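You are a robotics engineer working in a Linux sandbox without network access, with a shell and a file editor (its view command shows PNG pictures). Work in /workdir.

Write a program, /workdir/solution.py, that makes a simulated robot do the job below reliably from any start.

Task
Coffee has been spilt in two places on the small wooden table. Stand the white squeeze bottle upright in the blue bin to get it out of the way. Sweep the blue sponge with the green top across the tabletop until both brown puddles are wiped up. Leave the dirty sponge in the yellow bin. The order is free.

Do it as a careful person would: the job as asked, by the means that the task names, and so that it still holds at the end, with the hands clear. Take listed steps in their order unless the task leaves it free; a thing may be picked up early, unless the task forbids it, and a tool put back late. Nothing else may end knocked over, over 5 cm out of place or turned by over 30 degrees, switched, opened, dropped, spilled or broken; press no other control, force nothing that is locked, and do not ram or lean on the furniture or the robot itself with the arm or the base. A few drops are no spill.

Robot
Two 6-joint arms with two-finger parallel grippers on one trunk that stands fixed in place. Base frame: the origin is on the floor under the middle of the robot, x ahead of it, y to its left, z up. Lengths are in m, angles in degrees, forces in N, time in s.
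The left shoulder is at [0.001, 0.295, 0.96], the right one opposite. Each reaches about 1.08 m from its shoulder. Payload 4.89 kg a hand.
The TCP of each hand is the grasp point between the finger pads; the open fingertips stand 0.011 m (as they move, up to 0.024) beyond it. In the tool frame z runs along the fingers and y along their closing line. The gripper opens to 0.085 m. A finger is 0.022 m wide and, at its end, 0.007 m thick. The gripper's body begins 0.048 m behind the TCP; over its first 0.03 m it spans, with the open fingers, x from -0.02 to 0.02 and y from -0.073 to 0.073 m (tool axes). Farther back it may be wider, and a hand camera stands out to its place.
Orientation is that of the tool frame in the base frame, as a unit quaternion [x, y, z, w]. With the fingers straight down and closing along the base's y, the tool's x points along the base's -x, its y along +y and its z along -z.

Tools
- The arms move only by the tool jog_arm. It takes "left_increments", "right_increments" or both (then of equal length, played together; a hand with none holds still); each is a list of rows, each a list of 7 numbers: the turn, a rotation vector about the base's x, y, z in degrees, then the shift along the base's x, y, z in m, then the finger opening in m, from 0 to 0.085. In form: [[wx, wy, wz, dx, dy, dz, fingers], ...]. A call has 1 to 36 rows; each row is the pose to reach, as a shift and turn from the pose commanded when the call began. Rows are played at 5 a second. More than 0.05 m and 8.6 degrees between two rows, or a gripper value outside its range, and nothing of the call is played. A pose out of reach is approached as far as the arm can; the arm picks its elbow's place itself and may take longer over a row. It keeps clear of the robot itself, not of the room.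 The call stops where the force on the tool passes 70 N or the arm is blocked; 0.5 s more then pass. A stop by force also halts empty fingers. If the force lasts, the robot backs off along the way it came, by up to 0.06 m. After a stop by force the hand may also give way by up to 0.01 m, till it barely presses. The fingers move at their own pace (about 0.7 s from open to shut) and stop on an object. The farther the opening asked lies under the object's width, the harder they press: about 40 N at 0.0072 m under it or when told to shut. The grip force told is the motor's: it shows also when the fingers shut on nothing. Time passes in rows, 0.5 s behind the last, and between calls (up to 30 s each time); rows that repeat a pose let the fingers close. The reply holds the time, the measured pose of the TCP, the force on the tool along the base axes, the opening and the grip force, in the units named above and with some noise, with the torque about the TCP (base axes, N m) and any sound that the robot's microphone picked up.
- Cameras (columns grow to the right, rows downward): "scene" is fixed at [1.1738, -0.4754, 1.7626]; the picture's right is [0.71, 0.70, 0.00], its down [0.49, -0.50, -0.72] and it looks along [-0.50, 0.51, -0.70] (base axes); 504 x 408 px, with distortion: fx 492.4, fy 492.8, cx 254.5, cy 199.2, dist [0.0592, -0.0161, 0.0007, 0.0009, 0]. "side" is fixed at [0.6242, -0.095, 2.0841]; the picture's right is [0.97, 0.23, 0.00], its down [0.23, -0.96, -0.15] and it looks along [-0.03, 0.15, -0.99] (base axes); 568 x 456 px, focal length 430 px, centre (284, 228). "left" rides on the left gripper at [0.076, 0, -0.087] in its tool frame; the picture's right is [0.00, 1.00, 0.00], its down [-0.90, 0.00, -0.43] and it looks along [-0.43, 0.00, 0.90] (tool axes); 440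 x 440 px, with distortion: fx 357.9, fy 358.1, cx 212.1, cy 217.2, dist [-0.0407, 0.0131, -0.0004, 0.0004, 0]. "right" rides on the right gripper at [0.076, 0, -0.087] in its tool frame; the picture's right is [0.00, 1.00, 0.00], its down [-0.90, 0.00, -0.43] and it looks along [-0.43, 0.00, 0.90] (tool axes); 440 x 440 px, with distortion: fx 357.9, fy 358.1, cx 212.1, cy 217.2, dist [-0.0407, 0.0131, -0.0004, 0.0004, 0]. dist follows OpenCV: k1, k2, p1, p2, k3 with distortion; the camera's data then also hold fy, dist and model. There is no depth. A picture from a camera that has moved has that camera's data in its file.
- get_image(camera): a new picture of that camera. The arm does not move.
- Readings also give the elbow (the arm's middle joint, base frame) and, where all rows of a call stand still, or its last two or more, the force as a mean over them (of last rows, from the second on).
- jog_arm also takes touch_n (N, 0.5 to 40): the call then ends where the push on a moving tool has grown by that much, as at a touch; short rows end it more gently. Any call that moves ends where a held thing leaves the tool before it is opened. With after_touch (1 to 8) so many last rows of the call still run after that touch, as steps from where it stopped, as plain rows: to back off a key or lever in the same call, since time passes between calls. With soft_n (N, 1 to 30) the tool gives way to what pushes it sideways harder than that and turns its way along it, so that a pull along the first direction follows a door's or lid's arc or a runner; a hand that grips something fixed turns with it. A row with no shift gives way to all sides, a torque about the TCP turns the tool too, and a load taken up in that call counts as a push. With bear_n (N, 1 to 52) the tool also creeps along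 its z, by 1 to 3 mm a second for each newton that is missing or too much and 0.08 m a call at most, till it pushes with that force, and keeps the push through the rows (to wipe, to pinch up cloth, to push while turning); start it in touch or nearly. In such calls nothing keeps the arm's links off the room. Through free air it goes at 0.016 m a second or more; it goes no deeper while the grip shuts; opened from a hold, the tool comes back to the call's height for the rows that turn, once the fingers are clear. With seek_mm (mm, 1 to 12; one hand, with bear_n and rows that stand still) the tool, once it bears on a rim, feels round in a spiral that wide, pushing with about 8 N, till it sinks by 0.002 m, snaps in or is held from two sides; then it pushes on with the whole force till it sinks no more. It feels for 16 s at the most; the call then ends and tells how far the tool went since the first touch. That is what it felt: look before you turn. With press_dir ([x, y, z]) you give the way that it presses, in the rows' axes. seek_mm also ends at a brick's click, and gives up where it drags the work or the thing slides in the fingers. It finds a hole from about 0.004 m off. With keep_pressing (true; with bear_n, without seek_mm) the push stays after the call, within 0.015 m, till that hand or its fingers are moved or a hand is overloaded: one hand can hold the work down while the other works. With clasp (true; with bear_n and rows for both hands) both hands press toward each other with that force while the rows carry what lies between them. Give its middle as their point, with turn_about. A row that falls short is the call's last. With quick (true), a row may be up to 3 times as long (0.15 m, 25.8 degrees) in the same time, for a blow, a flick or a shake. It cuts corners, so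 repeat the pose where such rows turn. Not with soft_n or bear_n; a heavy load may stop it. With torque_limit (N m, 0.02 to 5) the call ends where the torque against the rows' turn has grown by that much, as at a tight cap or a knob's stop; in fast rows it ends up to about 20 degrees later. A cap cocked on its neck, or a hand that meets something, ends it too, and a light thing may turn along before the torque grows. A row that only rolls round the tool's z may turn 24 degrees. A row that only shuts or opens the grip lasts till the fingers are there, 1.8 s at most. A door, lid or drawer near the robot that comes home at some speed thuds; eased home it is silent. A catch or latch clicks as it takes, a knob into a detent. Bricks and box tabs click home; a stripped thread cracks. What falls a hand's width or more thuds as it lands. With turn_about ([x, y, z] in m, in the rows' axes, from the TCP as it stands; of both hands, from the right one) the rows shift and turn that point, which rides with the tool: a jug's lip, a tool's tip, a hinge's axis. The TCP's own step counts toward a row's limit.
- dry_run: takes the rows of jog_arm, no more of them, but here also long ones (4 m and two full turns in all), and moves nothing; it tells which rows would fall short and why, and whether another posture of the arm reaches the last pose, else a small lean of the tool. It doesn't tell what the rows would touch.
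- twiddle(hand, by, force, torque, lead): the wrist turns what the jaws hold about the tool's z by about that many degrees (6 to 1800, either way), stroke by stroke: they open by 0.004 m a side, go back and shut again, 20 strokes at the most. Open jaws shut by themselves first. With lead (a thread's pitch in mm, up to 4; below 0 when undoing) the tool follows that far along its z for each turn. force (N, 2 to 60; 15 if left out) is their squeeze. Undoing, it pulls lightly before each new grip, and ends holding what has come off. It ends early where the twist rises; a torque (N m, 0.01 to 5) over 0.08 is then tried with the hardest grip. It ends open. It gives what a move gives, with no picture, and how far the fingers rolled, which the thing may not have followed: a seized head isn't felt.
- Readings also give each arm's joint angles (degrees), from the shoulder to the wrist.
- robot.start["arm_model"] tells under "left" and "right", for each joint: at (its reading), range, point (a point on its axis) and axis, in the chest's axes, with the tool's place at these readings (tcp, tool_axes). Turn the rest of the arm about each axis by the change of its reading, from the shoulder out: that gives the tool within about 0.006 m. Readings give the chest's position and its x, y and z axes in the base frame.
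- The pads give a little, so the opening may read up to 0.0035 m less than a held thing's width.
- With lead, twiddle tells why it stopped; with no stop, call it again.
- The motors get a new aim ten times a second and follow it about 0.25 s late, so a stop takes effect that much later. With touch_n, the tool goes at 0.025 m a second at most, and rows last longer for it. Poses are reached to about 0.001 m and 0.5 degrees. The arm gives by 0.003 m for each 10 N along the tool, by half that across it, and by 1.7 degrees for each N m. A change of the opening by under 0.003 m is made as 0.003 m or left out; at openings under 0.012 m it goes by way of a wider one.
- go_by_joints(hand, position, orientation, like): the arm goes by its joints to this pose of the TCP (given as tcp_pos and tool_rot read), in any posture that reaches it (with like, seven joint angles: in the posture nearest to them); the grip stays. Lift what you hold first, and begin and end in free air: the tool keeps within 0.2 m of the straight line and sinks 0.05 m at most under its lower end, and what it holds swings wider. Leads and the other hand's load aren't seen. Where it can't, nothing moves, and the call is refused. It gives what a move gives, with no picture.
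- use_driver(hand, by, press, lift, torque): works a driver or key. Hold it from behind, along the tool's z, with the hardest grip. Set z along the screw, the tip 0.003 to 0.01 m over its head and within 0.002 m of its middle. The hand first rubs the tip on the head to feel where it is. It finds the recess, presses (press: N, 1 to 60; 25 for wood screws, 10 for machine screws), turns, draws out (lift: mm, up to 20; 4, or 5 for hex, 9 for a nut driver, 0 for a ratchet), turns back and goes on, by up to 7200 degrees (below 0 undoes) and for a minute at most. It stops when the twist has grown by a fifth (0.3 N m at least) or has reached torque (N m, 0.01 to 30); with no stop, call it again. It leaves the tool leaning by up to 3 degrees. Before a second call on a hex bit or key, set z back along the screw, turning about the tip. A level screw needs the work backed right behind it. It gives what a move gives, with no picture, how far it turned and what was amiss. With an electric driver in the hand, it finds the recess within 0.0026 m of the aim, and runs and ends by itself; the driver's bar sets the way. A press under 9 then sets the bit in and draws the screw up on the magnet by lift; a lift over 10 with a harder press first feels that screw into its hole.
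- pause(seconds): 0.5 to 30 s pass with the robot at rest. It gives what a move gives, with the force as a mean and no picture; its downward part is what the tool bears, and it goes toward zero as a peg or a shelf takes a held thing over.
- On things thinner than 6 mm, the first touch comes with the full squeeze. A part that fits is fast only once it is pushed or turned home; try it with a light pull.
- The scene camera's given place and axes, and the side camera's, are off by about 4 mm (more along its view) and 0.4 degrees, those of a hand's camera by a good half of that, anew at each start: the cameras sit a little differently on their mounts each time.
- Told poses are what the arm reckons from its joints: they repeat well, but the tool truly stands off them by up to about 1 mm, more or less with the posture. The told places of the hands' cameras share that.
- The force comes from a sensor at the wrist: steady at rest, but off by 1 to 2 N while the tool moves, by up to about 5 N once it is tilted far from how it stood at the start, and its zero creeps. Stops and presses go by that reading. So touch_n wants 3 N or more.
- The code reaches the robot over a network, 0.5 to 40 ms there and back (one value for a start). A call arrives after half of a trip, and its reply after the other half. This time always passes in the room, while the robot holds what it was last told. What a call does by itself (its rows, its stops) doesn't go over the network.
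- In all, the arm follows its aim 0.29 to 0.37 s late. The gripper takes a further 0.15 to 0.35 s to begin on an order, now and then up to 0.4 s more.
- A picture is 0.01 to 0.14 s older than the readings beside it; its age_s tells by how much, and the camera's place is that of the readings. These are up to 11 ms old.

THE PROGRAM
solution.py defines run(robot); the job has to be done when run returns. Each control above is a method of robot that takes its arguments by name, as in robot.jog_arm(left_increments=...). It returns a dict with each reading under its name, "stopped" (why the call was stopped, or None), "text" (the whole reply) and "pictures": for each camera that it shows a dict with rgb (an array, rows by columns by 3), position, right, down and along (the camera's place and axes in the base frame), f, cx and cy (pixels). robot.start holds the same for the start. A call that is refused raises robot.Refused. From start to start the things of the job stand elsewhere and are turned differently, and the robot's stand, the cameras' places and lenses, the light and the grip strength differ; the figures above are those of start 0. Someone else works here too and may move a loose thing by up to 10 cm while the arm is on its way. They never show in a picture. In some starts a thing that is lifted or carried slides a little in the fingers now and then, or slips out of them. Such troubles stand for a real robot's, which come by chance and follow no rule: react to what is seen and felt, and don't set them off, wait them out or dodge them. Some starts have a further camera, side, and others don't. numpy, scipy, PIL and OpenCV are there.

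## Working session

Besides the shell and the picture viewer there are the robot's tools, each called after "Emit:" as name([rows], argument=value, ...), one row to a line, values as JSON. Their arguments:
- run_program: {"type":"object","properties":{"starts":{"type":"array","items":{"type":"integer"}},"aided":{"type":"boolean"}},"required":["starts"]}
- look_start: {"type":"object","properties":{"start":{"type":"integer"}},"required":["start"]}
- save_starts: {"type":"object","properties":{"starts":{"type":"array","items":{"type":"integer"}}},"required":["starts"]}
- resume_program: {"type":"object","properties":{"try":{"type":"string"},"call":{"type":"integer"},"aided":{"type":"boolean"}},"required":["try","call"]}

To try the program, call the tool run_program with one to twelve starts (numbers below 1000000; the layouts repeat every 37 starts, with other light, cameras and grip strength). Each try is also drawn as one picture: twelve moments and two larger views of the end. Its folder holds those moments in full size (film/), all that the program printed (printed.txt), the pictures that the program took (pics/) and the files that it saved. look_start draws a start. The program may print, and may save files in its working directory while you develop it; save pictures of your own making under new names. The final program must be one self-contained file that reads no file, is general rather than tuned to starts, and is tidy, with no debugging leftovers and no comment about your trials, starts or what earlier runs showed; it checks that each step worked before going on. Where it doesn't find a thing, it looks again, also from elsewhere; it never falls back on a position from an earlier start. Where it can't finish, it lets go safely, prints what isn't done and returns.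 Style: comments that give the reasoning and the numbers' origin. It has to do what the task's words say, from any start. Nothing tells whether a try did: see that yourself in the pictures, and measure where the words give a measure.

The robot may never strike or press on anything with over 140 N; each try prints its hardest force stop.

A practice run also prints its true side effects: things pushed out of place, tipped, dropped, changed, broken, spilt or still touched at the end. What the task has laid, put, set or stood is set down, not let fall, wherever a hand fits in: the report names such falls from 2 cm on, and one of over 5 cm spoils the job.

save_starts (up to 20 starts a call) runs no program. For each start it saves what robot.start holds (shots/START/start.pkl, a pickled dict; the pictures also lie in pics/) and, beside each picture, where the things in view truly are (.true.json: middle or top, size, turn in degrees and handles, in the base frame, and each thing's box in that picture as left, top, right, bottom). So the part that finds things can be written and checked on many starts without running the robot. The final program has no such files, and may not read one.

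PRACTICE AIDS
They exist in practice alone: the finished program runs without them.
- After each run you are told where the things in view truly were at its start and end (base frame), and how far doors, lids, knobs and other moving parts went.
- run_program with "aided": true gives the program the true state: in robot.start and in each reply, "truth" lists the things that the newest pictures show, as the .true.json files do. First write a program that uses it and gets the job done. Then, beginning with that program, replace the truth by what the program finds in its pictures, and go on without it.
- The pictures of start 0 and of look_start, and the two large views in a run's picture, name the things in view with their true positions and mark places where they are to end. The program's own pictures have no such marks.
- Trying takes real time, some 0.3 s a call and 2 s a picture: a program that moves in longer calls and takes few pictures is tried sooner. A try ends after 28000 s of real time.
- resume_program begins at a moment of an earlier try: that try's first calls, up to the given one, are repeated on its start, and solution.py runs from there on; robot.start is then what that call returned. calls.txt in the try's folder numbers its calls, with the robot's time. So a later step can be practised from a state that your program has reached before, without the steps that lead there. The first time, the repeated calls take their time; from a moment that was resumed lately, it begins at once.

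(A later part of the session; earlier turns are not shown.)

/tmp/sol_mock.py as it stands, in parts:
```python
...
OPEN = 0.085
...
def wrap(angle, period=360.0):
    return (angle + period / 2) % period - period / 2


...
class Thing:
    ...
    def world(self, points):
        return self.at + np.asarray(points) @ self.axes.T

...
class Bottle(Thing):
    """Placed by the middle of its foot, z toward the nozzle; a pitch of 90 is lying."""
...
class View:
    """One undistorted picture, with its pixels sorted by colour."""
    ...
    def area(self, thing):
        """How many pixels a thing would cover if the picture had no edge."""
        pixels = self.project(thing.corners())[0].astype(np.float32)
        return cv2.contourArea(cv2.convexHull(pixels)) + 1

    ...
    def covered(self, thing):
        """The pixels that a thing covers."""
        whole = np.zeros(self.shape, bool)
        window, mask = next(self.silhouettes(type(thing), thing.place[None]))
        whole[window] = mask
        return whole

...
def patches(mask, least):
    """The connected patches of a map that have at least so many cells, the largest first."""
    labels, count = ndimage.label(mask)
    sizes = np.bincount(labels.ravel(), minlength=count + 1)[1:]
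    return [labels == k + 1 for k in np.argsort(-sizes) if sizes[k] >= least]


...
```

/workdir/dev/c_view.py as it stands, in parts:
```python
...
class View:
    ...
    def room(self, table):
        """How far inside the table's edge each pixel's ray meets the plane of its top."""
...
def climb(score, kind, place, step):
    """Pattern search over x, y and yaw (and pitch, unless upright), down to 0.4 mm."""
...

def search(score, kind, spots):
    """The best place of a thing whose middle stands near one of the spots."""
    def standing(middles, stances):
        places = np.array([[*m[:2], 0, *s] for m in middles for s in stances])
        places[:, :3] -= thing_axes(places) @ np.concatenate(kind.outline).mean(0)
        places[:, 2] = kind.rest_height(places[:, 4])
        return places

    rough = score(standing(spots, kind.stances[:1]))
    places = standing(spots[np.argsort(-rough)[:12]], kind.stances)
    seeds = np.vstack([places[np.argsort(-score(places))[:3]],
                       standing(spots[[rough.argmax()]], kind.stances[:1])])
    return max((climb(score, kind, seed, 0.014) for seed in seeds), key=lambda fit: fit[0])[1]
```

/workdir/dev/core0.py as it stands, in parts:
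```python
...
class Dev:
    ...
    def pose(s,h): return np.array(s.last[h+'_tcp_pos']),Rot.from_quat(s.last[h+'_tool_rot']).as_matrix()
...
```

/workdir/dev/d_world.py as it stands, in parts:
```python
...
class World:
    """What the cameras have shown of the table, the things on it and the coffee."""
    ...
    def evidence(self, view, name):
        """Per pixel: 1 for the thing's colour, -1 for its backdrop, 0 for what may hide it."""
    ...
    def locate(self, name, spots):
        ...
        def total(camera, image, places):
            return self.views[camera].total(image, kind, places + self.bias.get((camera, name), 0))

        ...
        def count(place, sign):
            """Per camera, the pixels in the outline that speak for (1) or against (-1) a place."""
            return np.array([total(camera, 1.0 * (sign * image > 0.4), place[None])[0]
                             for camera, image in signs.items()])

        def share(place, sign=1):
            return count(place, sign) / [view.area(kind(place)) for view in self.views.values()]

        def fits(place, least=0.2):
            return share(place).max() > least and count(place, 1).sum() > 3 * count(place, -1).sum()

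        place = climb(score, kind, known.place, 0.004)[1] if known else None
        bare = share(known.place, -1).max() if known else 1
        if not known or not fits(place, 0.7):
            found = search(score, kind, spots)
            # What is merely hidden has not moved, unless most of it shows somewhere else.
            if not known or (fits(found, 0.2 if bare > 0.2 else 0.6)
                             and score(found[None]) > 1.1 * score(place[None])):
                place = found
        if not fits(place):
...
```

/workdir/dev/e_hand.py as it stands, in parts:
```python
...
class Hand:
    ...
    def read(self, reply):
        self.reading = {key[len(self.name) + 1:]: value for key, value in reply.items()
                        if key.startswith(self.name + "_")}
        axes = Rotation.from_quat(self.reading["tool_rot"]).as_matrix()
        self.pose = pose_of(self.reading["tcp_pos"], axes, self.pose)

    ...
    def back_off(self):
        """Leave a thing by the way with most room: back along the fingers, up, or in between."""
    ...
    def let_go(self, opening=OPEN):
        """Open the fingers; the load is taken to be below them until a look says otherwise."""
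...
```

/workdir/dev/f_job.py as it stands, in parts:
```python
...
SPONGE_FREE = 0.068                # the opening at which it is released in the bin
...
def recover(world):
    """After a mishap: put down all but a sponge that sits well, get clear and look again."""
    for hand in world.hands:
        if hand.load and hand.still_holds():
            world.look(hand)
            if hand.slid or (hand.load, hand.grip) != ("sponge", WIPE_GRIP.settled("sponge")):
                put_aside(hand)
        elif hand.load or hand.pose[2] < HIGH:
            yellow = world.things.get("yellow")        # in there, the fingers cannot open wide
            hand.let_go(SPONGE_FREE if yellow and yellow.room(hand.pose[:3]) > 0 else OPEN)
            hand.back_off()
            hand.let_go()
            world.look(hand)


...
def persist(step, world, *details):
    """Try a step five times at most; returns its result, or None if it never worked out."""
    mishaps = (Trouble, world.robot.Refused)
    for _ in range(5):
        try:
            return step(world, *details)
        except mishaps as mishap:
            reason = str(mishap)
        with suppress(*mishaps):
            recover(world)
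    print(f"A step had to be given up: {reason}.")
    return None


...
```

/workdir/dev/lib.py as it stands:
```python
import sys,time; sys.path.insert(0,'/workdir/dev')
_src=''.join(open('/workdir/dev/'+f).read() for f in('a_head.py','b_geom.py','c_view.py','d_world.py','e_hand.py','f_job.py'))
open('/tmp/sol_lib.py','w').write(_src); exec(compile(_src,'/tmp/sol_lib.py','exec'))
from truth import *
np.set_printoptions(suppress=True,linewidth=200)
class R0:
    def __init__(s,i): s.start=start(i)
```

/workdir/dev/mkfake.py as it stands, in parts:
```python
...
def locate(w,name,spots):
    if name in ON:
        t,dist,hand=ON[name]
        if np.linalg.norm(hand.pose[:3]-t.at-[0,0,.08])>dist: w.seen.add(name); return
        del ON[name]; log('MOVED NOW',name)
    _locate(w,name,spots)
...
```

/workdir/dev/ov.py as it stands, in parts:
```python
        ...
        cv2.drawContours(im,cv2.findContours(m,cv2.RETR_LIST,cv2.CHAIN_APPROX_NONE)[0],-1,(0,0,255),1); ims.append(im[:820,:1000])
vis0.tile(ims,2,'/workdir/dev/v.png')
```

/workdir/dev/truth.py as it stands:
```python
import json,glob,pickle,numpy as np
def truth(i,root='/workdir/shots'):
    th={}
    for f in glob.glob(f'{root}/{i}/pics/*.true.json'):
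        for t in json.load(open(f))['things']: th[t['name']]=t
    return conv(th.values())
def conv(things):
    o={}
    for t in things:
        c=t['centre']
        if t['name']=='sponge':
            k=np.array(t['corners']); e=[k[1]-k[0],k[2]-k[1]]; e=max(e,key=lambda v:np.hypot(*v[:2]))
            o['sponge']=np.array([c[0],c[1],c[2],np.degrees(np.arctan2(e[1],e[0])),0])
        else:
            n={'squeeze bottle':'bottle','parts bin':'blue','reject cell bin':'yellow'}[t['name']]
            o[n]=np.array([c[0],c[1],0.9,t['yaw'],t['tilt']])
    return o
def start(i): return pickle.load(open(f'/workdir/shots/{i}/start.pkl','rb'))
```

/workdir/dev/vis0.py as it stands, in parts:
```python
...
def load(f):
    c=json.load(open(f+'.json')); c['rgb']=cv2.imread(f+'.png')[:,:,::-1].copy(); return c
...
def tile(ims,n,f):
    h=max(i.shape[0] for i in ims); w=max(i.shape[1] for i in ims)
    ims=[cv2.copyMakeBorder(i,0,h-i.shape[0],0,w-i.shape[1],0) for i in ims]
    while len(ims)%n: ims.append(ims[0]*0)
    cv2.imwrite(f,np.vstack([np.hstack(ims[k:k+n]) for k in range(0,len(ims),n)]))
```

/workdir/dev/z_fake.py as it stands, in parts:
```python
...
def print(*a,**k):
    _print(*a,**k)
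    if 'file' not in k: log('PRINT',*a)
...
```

```bash
cd /workdir/runs; awk '/87.4 #111 LOOK/{f=1} f' 024_start14/log.txt | grep -v "seat\|LOOK [a-z]*   unseen \[\]" | cut -c1-250 | head -22; echo ...; awk '/persist withdraw/{n++} n>=2' 024_start14/log.txt | grep -v "seat\|LOOK [a-z]*   unseen \[\]" | cut -c1-220 | head -40; ls 024_start14/pics | grep png | sed -n 50,75p | tr '\n' ' '
```

```text
  87.4 #111 LOOK scsile {'bottle': '[0.784, -0.15, 0.9, 279.83, 0.0]', 'blue': '[0.748, -0.16, 0.9, 6.825, 0.0]'} ERR{'bottle': (18, 0.0), 'blue': (3, -0.2)} unseen [] coffee 1811 (0.3)
  87.4 #111 plan_bottle  -> [right G(55.0, 0.122, 0.008, 0.058) [0.744, -0.167, 1.026, 60.0, 55.0, 0.0]]  (0.2)
  87.4 #111 > look_at right <(16, 3)> blue
  87.4 #111 > go right [0.742, -0.159, 1.222, 180.0, 0.0, 0.0]
  87.4 #111 > go left [0.36, 0.47, 1.28, 180.0, 0.0, 0.0]
  98.4 #118 LOOK scsiri {'bottle': '[0.784, -0.13, 0.9, 279.83, 0.0]', 'blue': '[0.745, -0.156, 0.9, 6.525, 0.0]'} ERR{'bottle': (4, 0.0), 'blue': (2, -0.5)} unseen [] coffee 1811 (0.3)
  98.4 #118 > persist look_closely  yellow
  98.4 #118 > look_at left <(16, 3)> yellow
  98.4 #118 > go left [0.913, 0.117, 1.188, 340.0, 25.0, 0.0]
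  98.4 #118 > go right [0.36, -0.47, 1.28, 180.0, 0.0, 0.0]
 113.5 #139 LOOK scsile {'yellow': '[1.006, 0.088, 0.9, 71.25, 0.0]'} ERR{'yellow': (2, 0.3)} unseen [] coffee 1779 (0.3)
 113.5 #139 > persist find_puddles  []
 113.5 #139 > look_at left <(1618, 3)>
 113.5 #139 > go left [0.88, 0.341, 1.075, 340.0, 0.0, 0.0]
 118.1 #148 find_puddles  [] -> [[0.786, 0.179, 0.9] [0.892, 0.313, 0.9]]  (0.6)
 118.1 #148 > persist wipe  [0.786, 0.179, 0.9]
 118.1 #148 > pick left sponge G(45.0, 0.033, 0.026, 0.034) [0.778, 0.317, 0.941, 270.0, 45.0, 0.0]
 118.1 #148 > go left [0.625, 0.006, 1.044, 190.013, 45.0, 0.0]
 128.9 #161 LOOK scsile {'bottle': '[0.73, -0.167, 0.922, 34.225, 40.262]', 'sponge': '[0.55, -0.009, 0.916, 189.713, 0.0]'} ERR{'bottle': (62, -0.0), 'sponge': (4, 0.0)} unseen [] coffee 1884 (0.4)
 136.4 #166 feel_to left [0.576, -0.004, 0.933, 189.713, 45.0, 0.0] -> False [0.576, -0.004, 0.933, 189.777, 45.196, -0.094] (0.0)
 139.1 #168    TRUE sponge [0.548, -0.008, 0.916] -171.4 None
 139.1 #170 LOOK scsile {'sponge': None}  unseen [] coffee 1884 (0.2)
...
 282.6 #307 > persist withdraw 
 282.6 #307 > go left [0.36, 0.47, 1.28, 180.0, 0.0, 0.0]
 293.9 #325 > persist stand_bottle 
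 293.9 #325 plan_bottle  -> [left G(55.0, 0.112, 0.008, 0.058) None]  (0.6)
 293.9 #325 > look_at left <(16, 3)> blue
 293.9 #325 > go left [0.729, -0.061, 1.203, 280.0, 25.0, 0.0]
 300.1 #330 LOOK scsile {'bottle': '[0.733, -0.158, 0.919, 25.225, 34.562]', 'blue': '[0.748, -0.157, 0.9, 6.825, 0.0]'} ERR{'bottle': (54, -0.0), 'blue': (2, -0.2)} unseen [] coffee 0 (0.3)
 300.1 #330 plan_bottle  -> [left G(68.0, 0.132, 0.008, 0.058) [0.74, -0.159, 1.036, 10.0, 68.0, 0.0]]  (0.3)
 300.1 #330 > pick left bottle G(68.0, 0.132, 0.008, 0.058) [0.74, -0.159, 1.036, 10.0, 68.0, 0.0]
 300.1 #330 > go left [0.735, -0.157, 1.133, 25.225, 33.438, 0.0]
 315.4 #347 LOOK scsile {'bottle': '[0.728, -0.154, 0.92, 24.925, 35.762]', 'blue': '[0.745, -0.154, 0.9, 6.825, 0.0]'} ERR{'bottle': (57, -0.0), 'blue': (3, -0.2)} unseen [] coffee 0 (0.3)
 323.0 #352 feel_to left [0.793, -0.125, 1.032, 24.925, 32.238, 0.0] -> False [0.793, -0.125, 1.032, 24.955, 31.964, -0.178] (0.0)
 325.3 #354    TRUE bottle [0.78, -0.13, 1.005] -109.0 35
 325.3 #354    TRUE blue [0.745, -0.155, 0.955] -173.0 0
 325.3 #356 LOOK scsile {'bottle': None}  unseen [] coffee 0 (0.4)
 327.3 #358 > go left [0.74, -0.159, 1.066, 10.0, 68.0, 0.0]
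 327.3 #359    TRUE bottle [0.779, -0.129, 1.035] -110.0 34
 333.5 #364 feel_to left [0.74, -0.159, 1.026, 10.0, 68.0, 0.0] -> True [0.74, -0.158, 1.035, 10.051, 67.804, -0.261] (0.0)
 333.5 #364 > let_go left
 335.6 #365 > back_off left
 338.6 #368    TRUE bottle [0.745, -0.155, 1.004] -128.0 0
 338.6 #370 LOOK scsile {'bottle': '[0.749, -0.153, 0.9, 10.051, 0.0]', 'blue': '[0.745, -0.153, 0.9, 7.725, 0.0]'} ERR{'bottle': (5, -0.0), 'blue': (2, 0.7)} unseen [] coffee 0 (0.3)
 338.6 #370 > let_go left
 340.7 #371 > persist withdraw 
 340.7 #371 > go left [0.36, 0.47, 1.28, 180.0, 0.0, 0.0]
 352.9 #389 END
094_left.png 097_scene.png 098_side.png 099_left.png 102_scene.png 103_side.png 104_left.png 116_scene.png 117_side.png 118_left.png 124_scene.png 125_side.png 126_right.png 129_scene.png 130_side.png 133_scene.png 134_side.png 137_scene.png 138_side.png 141_scene.png 142_side.png 145_scene.png 146_side.png 147_left.png 150_scene.png 151_side.png 
```

```bash
cd /workdir/runs; ls 024_start3/pics | grep "right.png" | head -12 | tr '\n' ' '; python - <<'EOF'
import sys,glob,json; sys.path.insert(0,'/workdir/dev')
from lib import *
from vis0 import tile
fs=sorted(glob.glob('/workdir/runs/024_start3/pics/*_right.png'))[3:7]
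ims=[];ms=[]
for f in fs:
    p=json.load(open(f[:-4]+'.json')); p['rgb']=cv2.imread(f)[...,::-1].copy()
    v=View(p,np.zeros(2)); im=cv2.imread(f); cv2.putText(im,f[-13:],(5,20),0,.6,(0,0,255),2); ims.append(im)
    m=np.zeros_like(im); m[v.wood]=(90,160,200); m[v.blue]=(255,0,0); m[v.brown]=(0,40,120); m[v.white]=255; ms.append(m)
tile(ims+ms,4,'/workdir/dev/v.png')
EOF
```

```text
000_right.png 016_right.png 023_right.png 031_right.png 035_right.png 039_right.png 043_right.png 048_right.png 057_right.png 064_right.png 071_right.png 079_right.png 
```

View /workdir/dev/v.png

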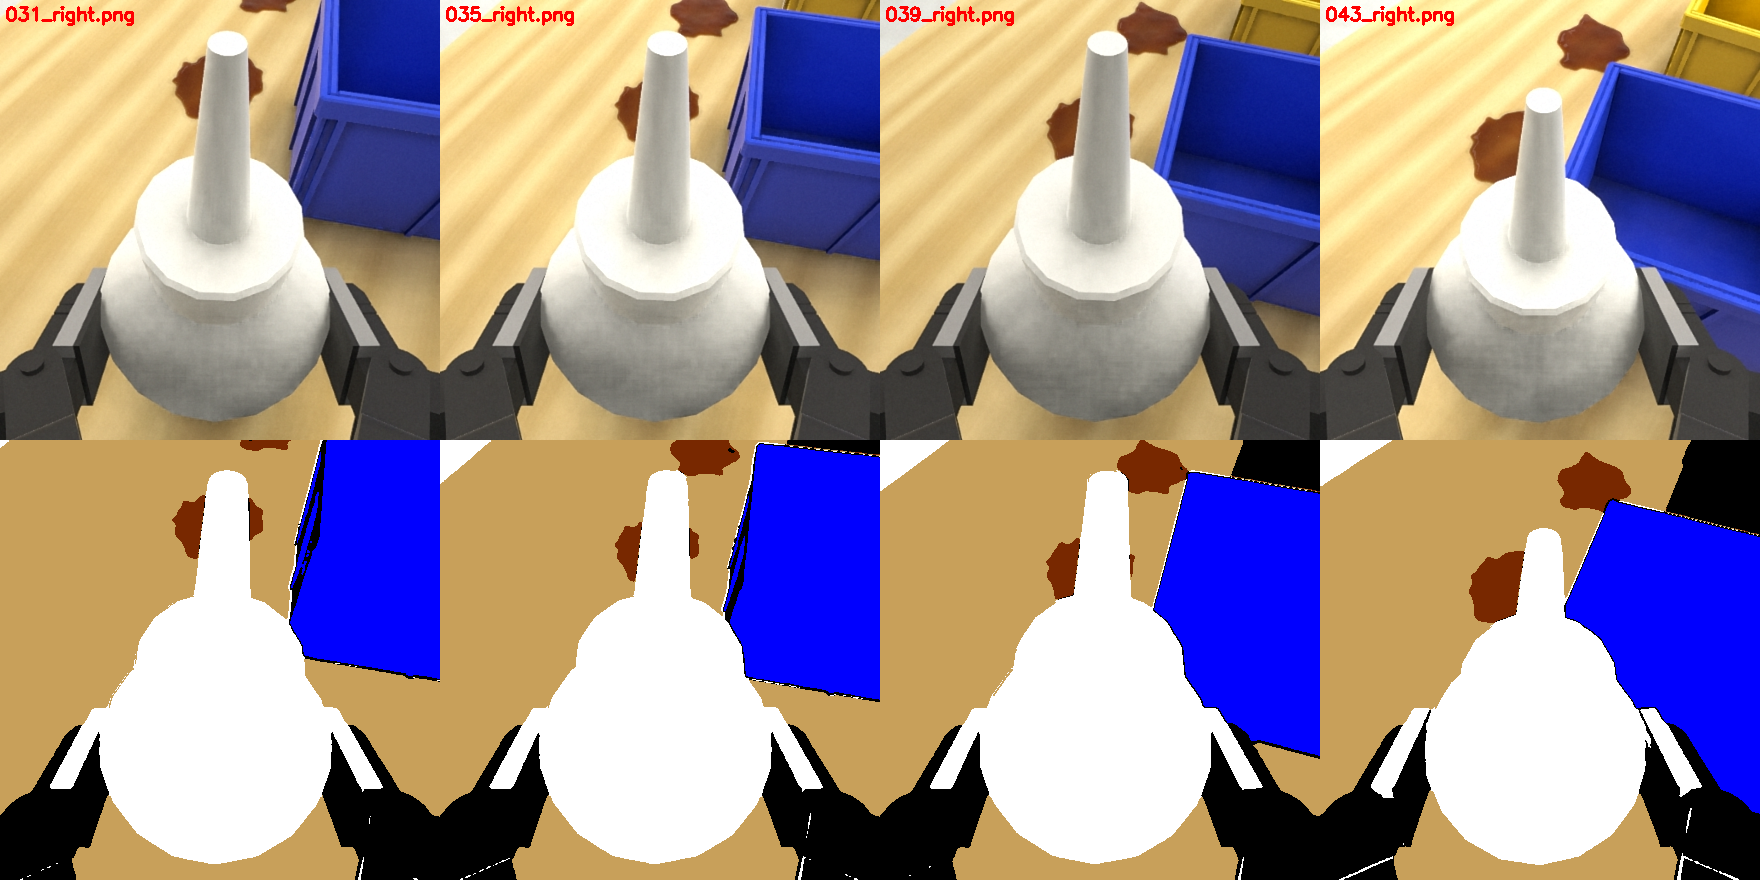

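```bash
cd /workdir/dev && python - <<'EOF'
def sub(f,a,b):
    s=open(f).read(); assert s.count(a)==1,(f,a,s.count(a)); open(f,'w').write(s.replace(a,b))
sub('c_view.py','''def search(score, kind, spots):''','''def refine(score, kind, place, step):
    """The best place near by; the almost square yellow bin is also tried a quarter turn round."""
    best, place = climb(score, kind, place, step)
    if kind is YellowBin:
        rival, turned = climb(score, kind, place + [0, 0, 0, 90, 0], 0.004)
        if rival > 1.01 * abs(best):
            return rival, turned
    return best, place


def search(score, kind, spots):''')
sub('c_view.py',"max((climb(score, kind, seed, 0.014)","max((refine(score, kind, seed, 0.014)")
sub('d_world.py',"place = climb(score, kind, known.place, 0.004)[1] if known","place = refine(score, kind, known.place, 0.004)[1] if known")
sub('f_job.py','''            yellow = world.things.get("yellow")        # in there, the fingers cannot open wide
            hand.let_go(SPONGE_FREE if yellow and yellow.room(hand.pose[:3]) > 0 else OPEN)
            hand.back_off()
            hand.let_go()
''','''            lost, yellow = hand.load, world.things.get("yellow")
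            # In the yellow bin there is no room to open wide.
            hand.let_go(SPONGE_FREE if yellow and yellow.room(hand.pose[:3]) > 0 else OPEN)
            hand.back_off()
            hand.let_go()
            world.things.pop(lost, None)               # it may have landed any way: search afresh
''')
sub('f_job.py','''    """Try a step five times at most; returns its result, or None if it never worked out."""
    mishaps = (Trouble, world.robot.Refused)
    for _ in range(5):''','''    """Try a step eight times at most; returns its result, or None if it never worked out."""
    mishaps = (Trouble, world.robot.Refused)
    for _ in range(8):''')
sub('mkfake.py',"if np.linalg.norm(hand.pose[:3]-t.at-[0,0,.08])>dist:","if min(np.linalg.norm(h.pose[:3]-t.at-[0,0,.08]) for h in w.hands)>dist:")
EOF
cat > t_twin.py <<'EOF'
"""replay the looks of a run offline: how does the quarter-turn rival score against the true basin?"""
from lib import *
import glob,json
res=[]
for d in sorted(glob.glob('/workdir/runs/02[34]_start*')):
    i=int(d.split('start')[1]); w=World(R0(i)); T=truth(i)
    fs=sorted(glob.glob(d+'/pics/*.png')); groups=[]
    for f in fs:
        c=f[:-4].split('_')[-1]
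        if int(f.split('/')[-1][:3])==0: continue
        if c=='scene': groups.append({})
        if groups: groups[-1][c]=f
    r=[]
    for g in groups[::3]:
        pics={}
        for c,f in g.items():
            p=json.load(open(f[:-4]+'.json')) if glob.glob(f[:-4]+'.json') else {k:v for k,v in w.robot.start['pictures'][c].items()}
            p['rgb']=cv2.imread(f)[...,::-1].copy(); pics[c]=p
        views={c:View(p,w.casts[c]) for c,p in pics.items()}
        ev={c:w.evidence(v,'yellow') for c,v in views.items()}
        score=lambda P:sum(views[c].total(ev[c],YellowBin,P+w.bias.get((c,'yellow'),0)) for c in views)
        a,pa=climb(score,YellowBin,T['yellow'],.004); b,pb=climb(score,YellowBin,pa+[0,0,0,90,0],.004)
        r.append((round(b/max(a,1),3),''.join(c[:2] for c in g)))
    print(i,sorted(r)[::-1][:5],np.median([x[0] for x in r]))
EOF
OMP_NUM_THREADS=1 python t_twin.py
```

```text
0 [(np.float32(0.862), 'scsi'), (np.float32(0.861), 'scsi'), (np.float32(0.857), 'scsi'), (np.float32(0.855), 'scsi'), (np.float32(0.855), 'scsi')] 0.8539999723434448
25 [(np.float32(0.906), 'scsiri'), (np.float32(0.905), 'scsi'), (np.float32(0.901), 'scsiri'), (np.float32(0.899), 'scsi'), (np.float32(0.884), 'scsi')] 0.8790000081062317
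26 [(np.float32(0.9), 'scsiri'), (np.float32(0.884), 'scsiri'), (np.float32(0.868), 'scsi'), (np.float32(0.866), 'scsi'), (np.float32(0.865), 'scsi')] 0.8629999756813049
28 [(np.float32(0.866), 'scsi'), (np.float32(0.853), 'scsi'), (np.float32(0.852), 'scsi'), (np.float32(0.851), 'scsi'), (np.float32(0.851), 'scsi')] 0.85
32 [(np.float64(0.871), 'scsiri'), (np.float32(0.871), 'scsi'), (np.float32(0.87), 'scsi'), (np.float32(0.869), 'scsi'), (np.float64(0.869), 'scsiri')] 0.8619999885559082
7 [(np.float32(0.891), 'scsile'), (np.float32(0.877), 'scsile'), (np.float32(0.865), 'scsi'), (np.float32(0.865), 'scsi'), (np.float32(0.864), 'scsi')] 0.8629999756813049
1 [(np.float64(0.879), 'scsile'), (np.float32(0.878), 'scsi'), (np.float32(0.878), 'scsi'), (np.float32(0.878), 'scsi'), (np.float32(0.878), 'scsi')] 0.877
10 [(np.float32(0.955), 'scri'), (np.float32(0.943), 'scri'), (np.float32(0.917), 'sc'), (np.float32(0.916), 'sc'), (np.float32(0.916), 'sc')] 0.9150000214576721
12 [(np.float32(0.918), 'scsile'), (np.float32(0.9), 'scsile'), (np.float32(0.895), 'scsile'), (np.float32(0.887), 'scsi'), (np.float32(0.874), 'scsi')] 0.8669999837875366
14 [(np.float32(0.883), 'scsile'), (np.float32(0.864), 'scsi'), (np.float64(0.863), 'scsile'), (np.float64(0.863), 'scsile'), (np.float64(0.863), 'scsile')] 0.8629999756813049
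20 [(np.float32(0.89), 'scle'), (np.float32(0.887), 'sc'), (np.float64(0.885), 'scle'), (np.float64(0.885), 'scle'), (np.float64(0.885), 'scle')] 0.8849999904632568
3 [(np.float32(0.957), 'scri'), (np.float32(0.94), 'scri'), (np.float64(0.919), 'scri'), (np.float64(0.916), 'scri'), (np.float32(0.915), 'scri')] 0.915
```

Emit:
save_starts(starts=[200,201,202,203,204,205,206,207,208,209,210,211,212,213,214,215,216,217,218,219])

```text
shots/200: start.pkl, pics/000_scene.true.json, pics/000_right.true.json, pics/000_left.true.json, pics/000_side.true.json
shots/201: start.pkl, pics/000_scene.true.json, pics/000_right.true.json, pics/000_left.true.json, pics/000_side.true.json
shots/202: start.pkl, pics/000_scene.true.json, pics/000_right.true.json, pics/000_left.true.json, pics/000_side.true.json
shots/203: start.pkl, pics/000_scene.true.json, pics/000_right.true.json, pics/000_left.true.json, pics/000_side.true.json
shots/204: start.pkl, pics/000_scene.true.json, pics/000_right.true.json, pics/000_left.true.json, pics/000_side.true.json
shots/205: start.pkl, pics/000_scene.true.json, pics/000_right.true.json, pics/000_left.true.json, pics/000_side.true.json
shots/206: start.pkl, pics/000_scene.true.json, pics/000_right.true.json, pics/000_left.true.json, pics/000_side.true.json
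shots/207: start.pkl, pics/000_scene.true.json, pics/000_right.true.json, pics/000_left.true.json, pics/000_side.true.json
shots/208: start.pkl, pics/000_scene.true.json, pics/000_right.true.json, pics/000_left.true.json, pics/000_side.true.json
shots/209: start.pkl, pics/000_scene.true.json, pics/000_right.true.json, pics/000_left.true.json, pics/000_side.true.json
shots/210: start.pkl, pics/000_scene.true.json, pics/000_right.true.json, pics/000_left.true.json, pics/000_side.true.json
shots/211: start.pkl, pics/000_scene.true.json, pics/000_right.true.json, pics/000_left.true.json, pics/000_side.true.json
shots/212: start.pkl, pics/000_scene.true.json, pics/000_right.true.json, pics/000_left.true.json, pics/000_side.true.json
shots/213: start.pkl, pics/000_scene.true.json, pics/000_right.true.json, pics/000_left.true.json, pics/000_side.true.json
shots/214: start.pkl, pics/000_scene.true.json, pics/000_right.true.json, pics/000_left.true.json, pics/000_side.true.json
shots/215: start.pkl, pics/000_scene.true.json, pics/000_right.true.json, pics/000_left.true.json, pics/000_side.true.json
shots/216: start.pkl, pics/000_scene.true.json, pics/000_right.true.json, pics/000_left.true.json, pics/000_side.true.json
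shots/217: start.pkl, pics/000_scene.true.json, pics/000_right.true.json, pics/000_left.true.json, pics/000_side.true.json
shots/218: start.pkl, pics/000_scene.true.json, pics/000_right.true.json, pics/000_left.true.json, pics/000_side.true.json
shots/219: start.pkl, pics/000_scene.true.json, pics/000_right.true.json, pics/000_left.true.json, pics/000_side.true.json
```

Emit:
save_starts(starts=[220,221,222,223,224,225,226,227,228,229,230,231,232,233,234,235,236,237,238,239])

```text
shots/220: start.pkl, pics/000_scene.true.json, pics/000_right.true.json, pics/000_left.true.json, pics/000_side.true.json
shots/221: start.pkl, pics/000_scene.true.json, pics/000_right.true.json, pics/000_left.true.json, pics/000_side.true.json
shots/222: start.pkl, pics/000_scene.true.json, pics/000_right.true.json, pics/000_left.true.json, pics/000_side.true.json
shots/223: start.pkl, pics/000_scene.true.json, pics/000_right.true.json, pics/000_left.true.json, pics/000_side.true.json
shots/224: start.pkl, pics/000_scene.true.json, pics/000_right.true.json, pics/000_left.true.json, pics/000_side.true.json
shots/225: start.pkl, pics/000_scene.true.json, pics/000_right.true.json, pics/000_left.true.json, pics/000_side.true.json
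shots/226: start.pkl, pics/000_scene.true.json, pics/000_right.true.json, pics/000_left.true.json, pics/000_side.true.json
shots/227: start.pkl, pics/000_scene.true.json, pics/000_right.true.json, pics/000_left.true.json, pics/000_side.true.json
shots/228: start.pkl, pics/000_scene.true.json, pics/000_right.true.json, pics/000_left.true.json, pics/000_side.true.json
shots/229: start.pkl, pics/000_scene.true.json, pics/000_right.true.json, pics/000_left.true.json, pics/000_side.true.json
shots/230: start.pkl, pics/000_scene.true.json, pics/000_right.true.json, pics/000_left.true.json, pics/000_side.true.json
shots/231: start.pkl, pics/000_scene.true.json, pics/000_right.true.json, pics/000_left.true.json, pics/000_side.true.json
shots/232: start.pkl, pics/000_scene.true.json, pics/000_right.true.json, pics/000_left.true.json, pics/000_side.true.json
shots/233: start.pkl, pics/000_scene.true.json, pics/000_right.true.json, pics/000_left.true.json, pics/000_side.true.json
shots/234: start.pkl, pics/000_scene.true.json, pics/000_right.true.json, pics/000_left.true.json, pics/000_side.true.json
shots/235: start.pkl, pics/000_scene.true.json, pics/000_right.true.json, pics/000_left.true.json, pics/000_side.true.json
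shots/236: start.pkl, pics/000_scene.true.json, pics/000_right.true.json, pics/000_left.true.json, pics/000_side.true.json
shots/237: start.pkl, pics/000_scene.true.json, pics/000_right.true.json, pics/000_left.true.json, pics/000_side.true.json
shots/238: start.pkl, pics/000_scene.true.json, pics/000_right.true.json, pics/000_left.true.json, pics/000_side.true.json
shots/239: start.pkl, pics/000_scene.true.json, pics/000_right.true.json, pics/000_left.true.json, pics/000_side.true.json
```

```bash
cd /workdir/dev && cat > t_start.py <<'EOF'
from lib import *
import os
ids=sorted(int(x) for x in os.listdir('/workdir/shots') if x.isdigit())
side=int(sys.argv[1]); E={}
for i in ids:
    r=R0(i)
    if 'side' not in r.start['pictures']: print(i,'has no side')
    if not side: r.start['pictures'].pop('side',None)
    w=World(r); T=truth(i); msg=[]
    if 'table' not in w.things: print(i,'NO TABLE'); continue
    for n in ('blue','yellow','bottle','sponge'):
        if n not in w.things: msg.append(f'{n} MISSING'); continue
        if n not in T: continue
        t=w.things[n]; e=np.linalg.norm(t.at[:2]-T[n][:2])*1000; y=abs(wrap(t.yaw-T[n][3],180))*(n!='bottle'); E.setdefault(n,[]).append((e,y))
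        if e>15 or y>8 or t.pitch: msg.append(f'{n} {e:.0f}mm {y:.0f}deg p{t.pitch:.0f}')
    p=[int(m.sum()) for m in patches(w.coffee,30)]
    if len(p)!=2 or min(p)<400: msg.append(f'puddles {p}')
    if msg: print(i,msg,flush=True)
print({n:(np.median(v,0).round(1).tolist(),np.max(v,0).round(1).tolist()) for n,v in E.items()},len(ids))
EOF
export OMP_NUM_THREADS=1; (python t_start.py 1 > m0.txt 2>&1 &); python t_start.py 0 > m1.txt 2>&1; sleep 25; echo side; cat m0.txt; echo noside; cat m1.txt
```

```text
side
210 ['bottle MISSING']
noside
210 ['bottle MISSING']
228 ['bottle MISSING']
{'blue': ([3.0, 0.5], [9.8, 3.6]), 'yellow': ([5.1, 0.6], [10.3, 4.7]), 'bottle': ([1.8, 0.0], [5.6, 0.0]), 'sponge': ([2.4, 0.8], [7.8, 2.8])} 77
```

```bash
cd /workdir/dev && cat m0.txt && cat > t_miss.py <<'EOF'
from lib import *
from vis0 import tile
ims=[]
for i,side in ((210,1),(228,0)):
    r=R0(i)
    if not side: r.start['pictures'].pop('side')
    w=World(r); T=truth(i); B=Bottle(T['bottle']*[1,1,1,0,0]); print(i,T['bottle'],w.casts)
    row=[];row2=[]
    for c in ('scene','side','left','right'):
        if c not in w.views: row.append(np.zeros((400,480,3),np.uint8)); row2.append(row[-1]); continue
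        v=w.views[c]; e=w.evidence(v,'bottle'); m=v.covered(B)
        print(c,'area',int(v.area(B)),'pos',((e>.4)&m).sum(),'neg',((e<-.4)&m).sum(), 'rgb',np.median(r.start['pictures'][c]['rgb'][m],0) if m.any() else None)
        im=r.start['pictures'][c]['rgb'][...,::-1].copy(); k=cv2.cvtColor(((e+1)*127).astype(np.uint8),cv2.COLOR_GRAY2BGR)
        cv2.drawContours(k,cv2.findContours(m.astype(np.uint8),0,1)[0],-1,(0,0,255),1)
        row.append(cv2.resize(im,(480,400))); row2.append(cv2.resize(k,(480,400)))
    ims+=row+row2
tile(ims,4,'/workdir/dev/v.png')
EOF
OMP_NUM_THREADS=1 python t_miss.py
```

```text
210 ['bottle MISSING']
{'blue': ([2.4, 0.5], [8.0, 2.5]), 'yellow': ([3.2, 0.4], [8.6, 2.8]), 'bottle': ([2.0, 0.0], [6.7, 0.0]), 'sponge': ([2.4, 0.7], [7.6, 2.3])} 77
210 [0.916 0.078 0.9   1.    0.   ] {'scene': array([-0.04411173, -0.05625772], dtype=float32), 'right': array([-0.05403185, -0.05224752], dtype=float32), 'left': array([-0.03209448, -0.04369783], dtype=float32), 'side': array([-0.03634405, -0.0386982 ], dtype=float32)}
scene area 1406 pos 1041 neg 275 rgb [231. 228. 224.]
side area 1014 pos 854 neg 132 rgb [206. 204. 192.]
left area 5007 pos 110 neg 190 rgb [186. 179. 167.]
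right area 4296 pos 0 neg 203 rgb [159. 156. 146.]
228 [ 0.698 -0.036  0.9   26.     0.   ] {'scene': array([-0.00917149, -0.02944183], dtype=float32), 'right': array([-0.04478359, -0.04182816], dtype=float32), 'left': array([-0.08765507, -0.08359337], dtype=float32)}
scene area 1397 pos 860 neg 17 rgb [202. 196. 208.]
left area 4083 pos 0 neg 711 rgb [126. 126. 138.]
right area 4011 pos 2443 neg 822 rgb [254. 253. 250.]
```

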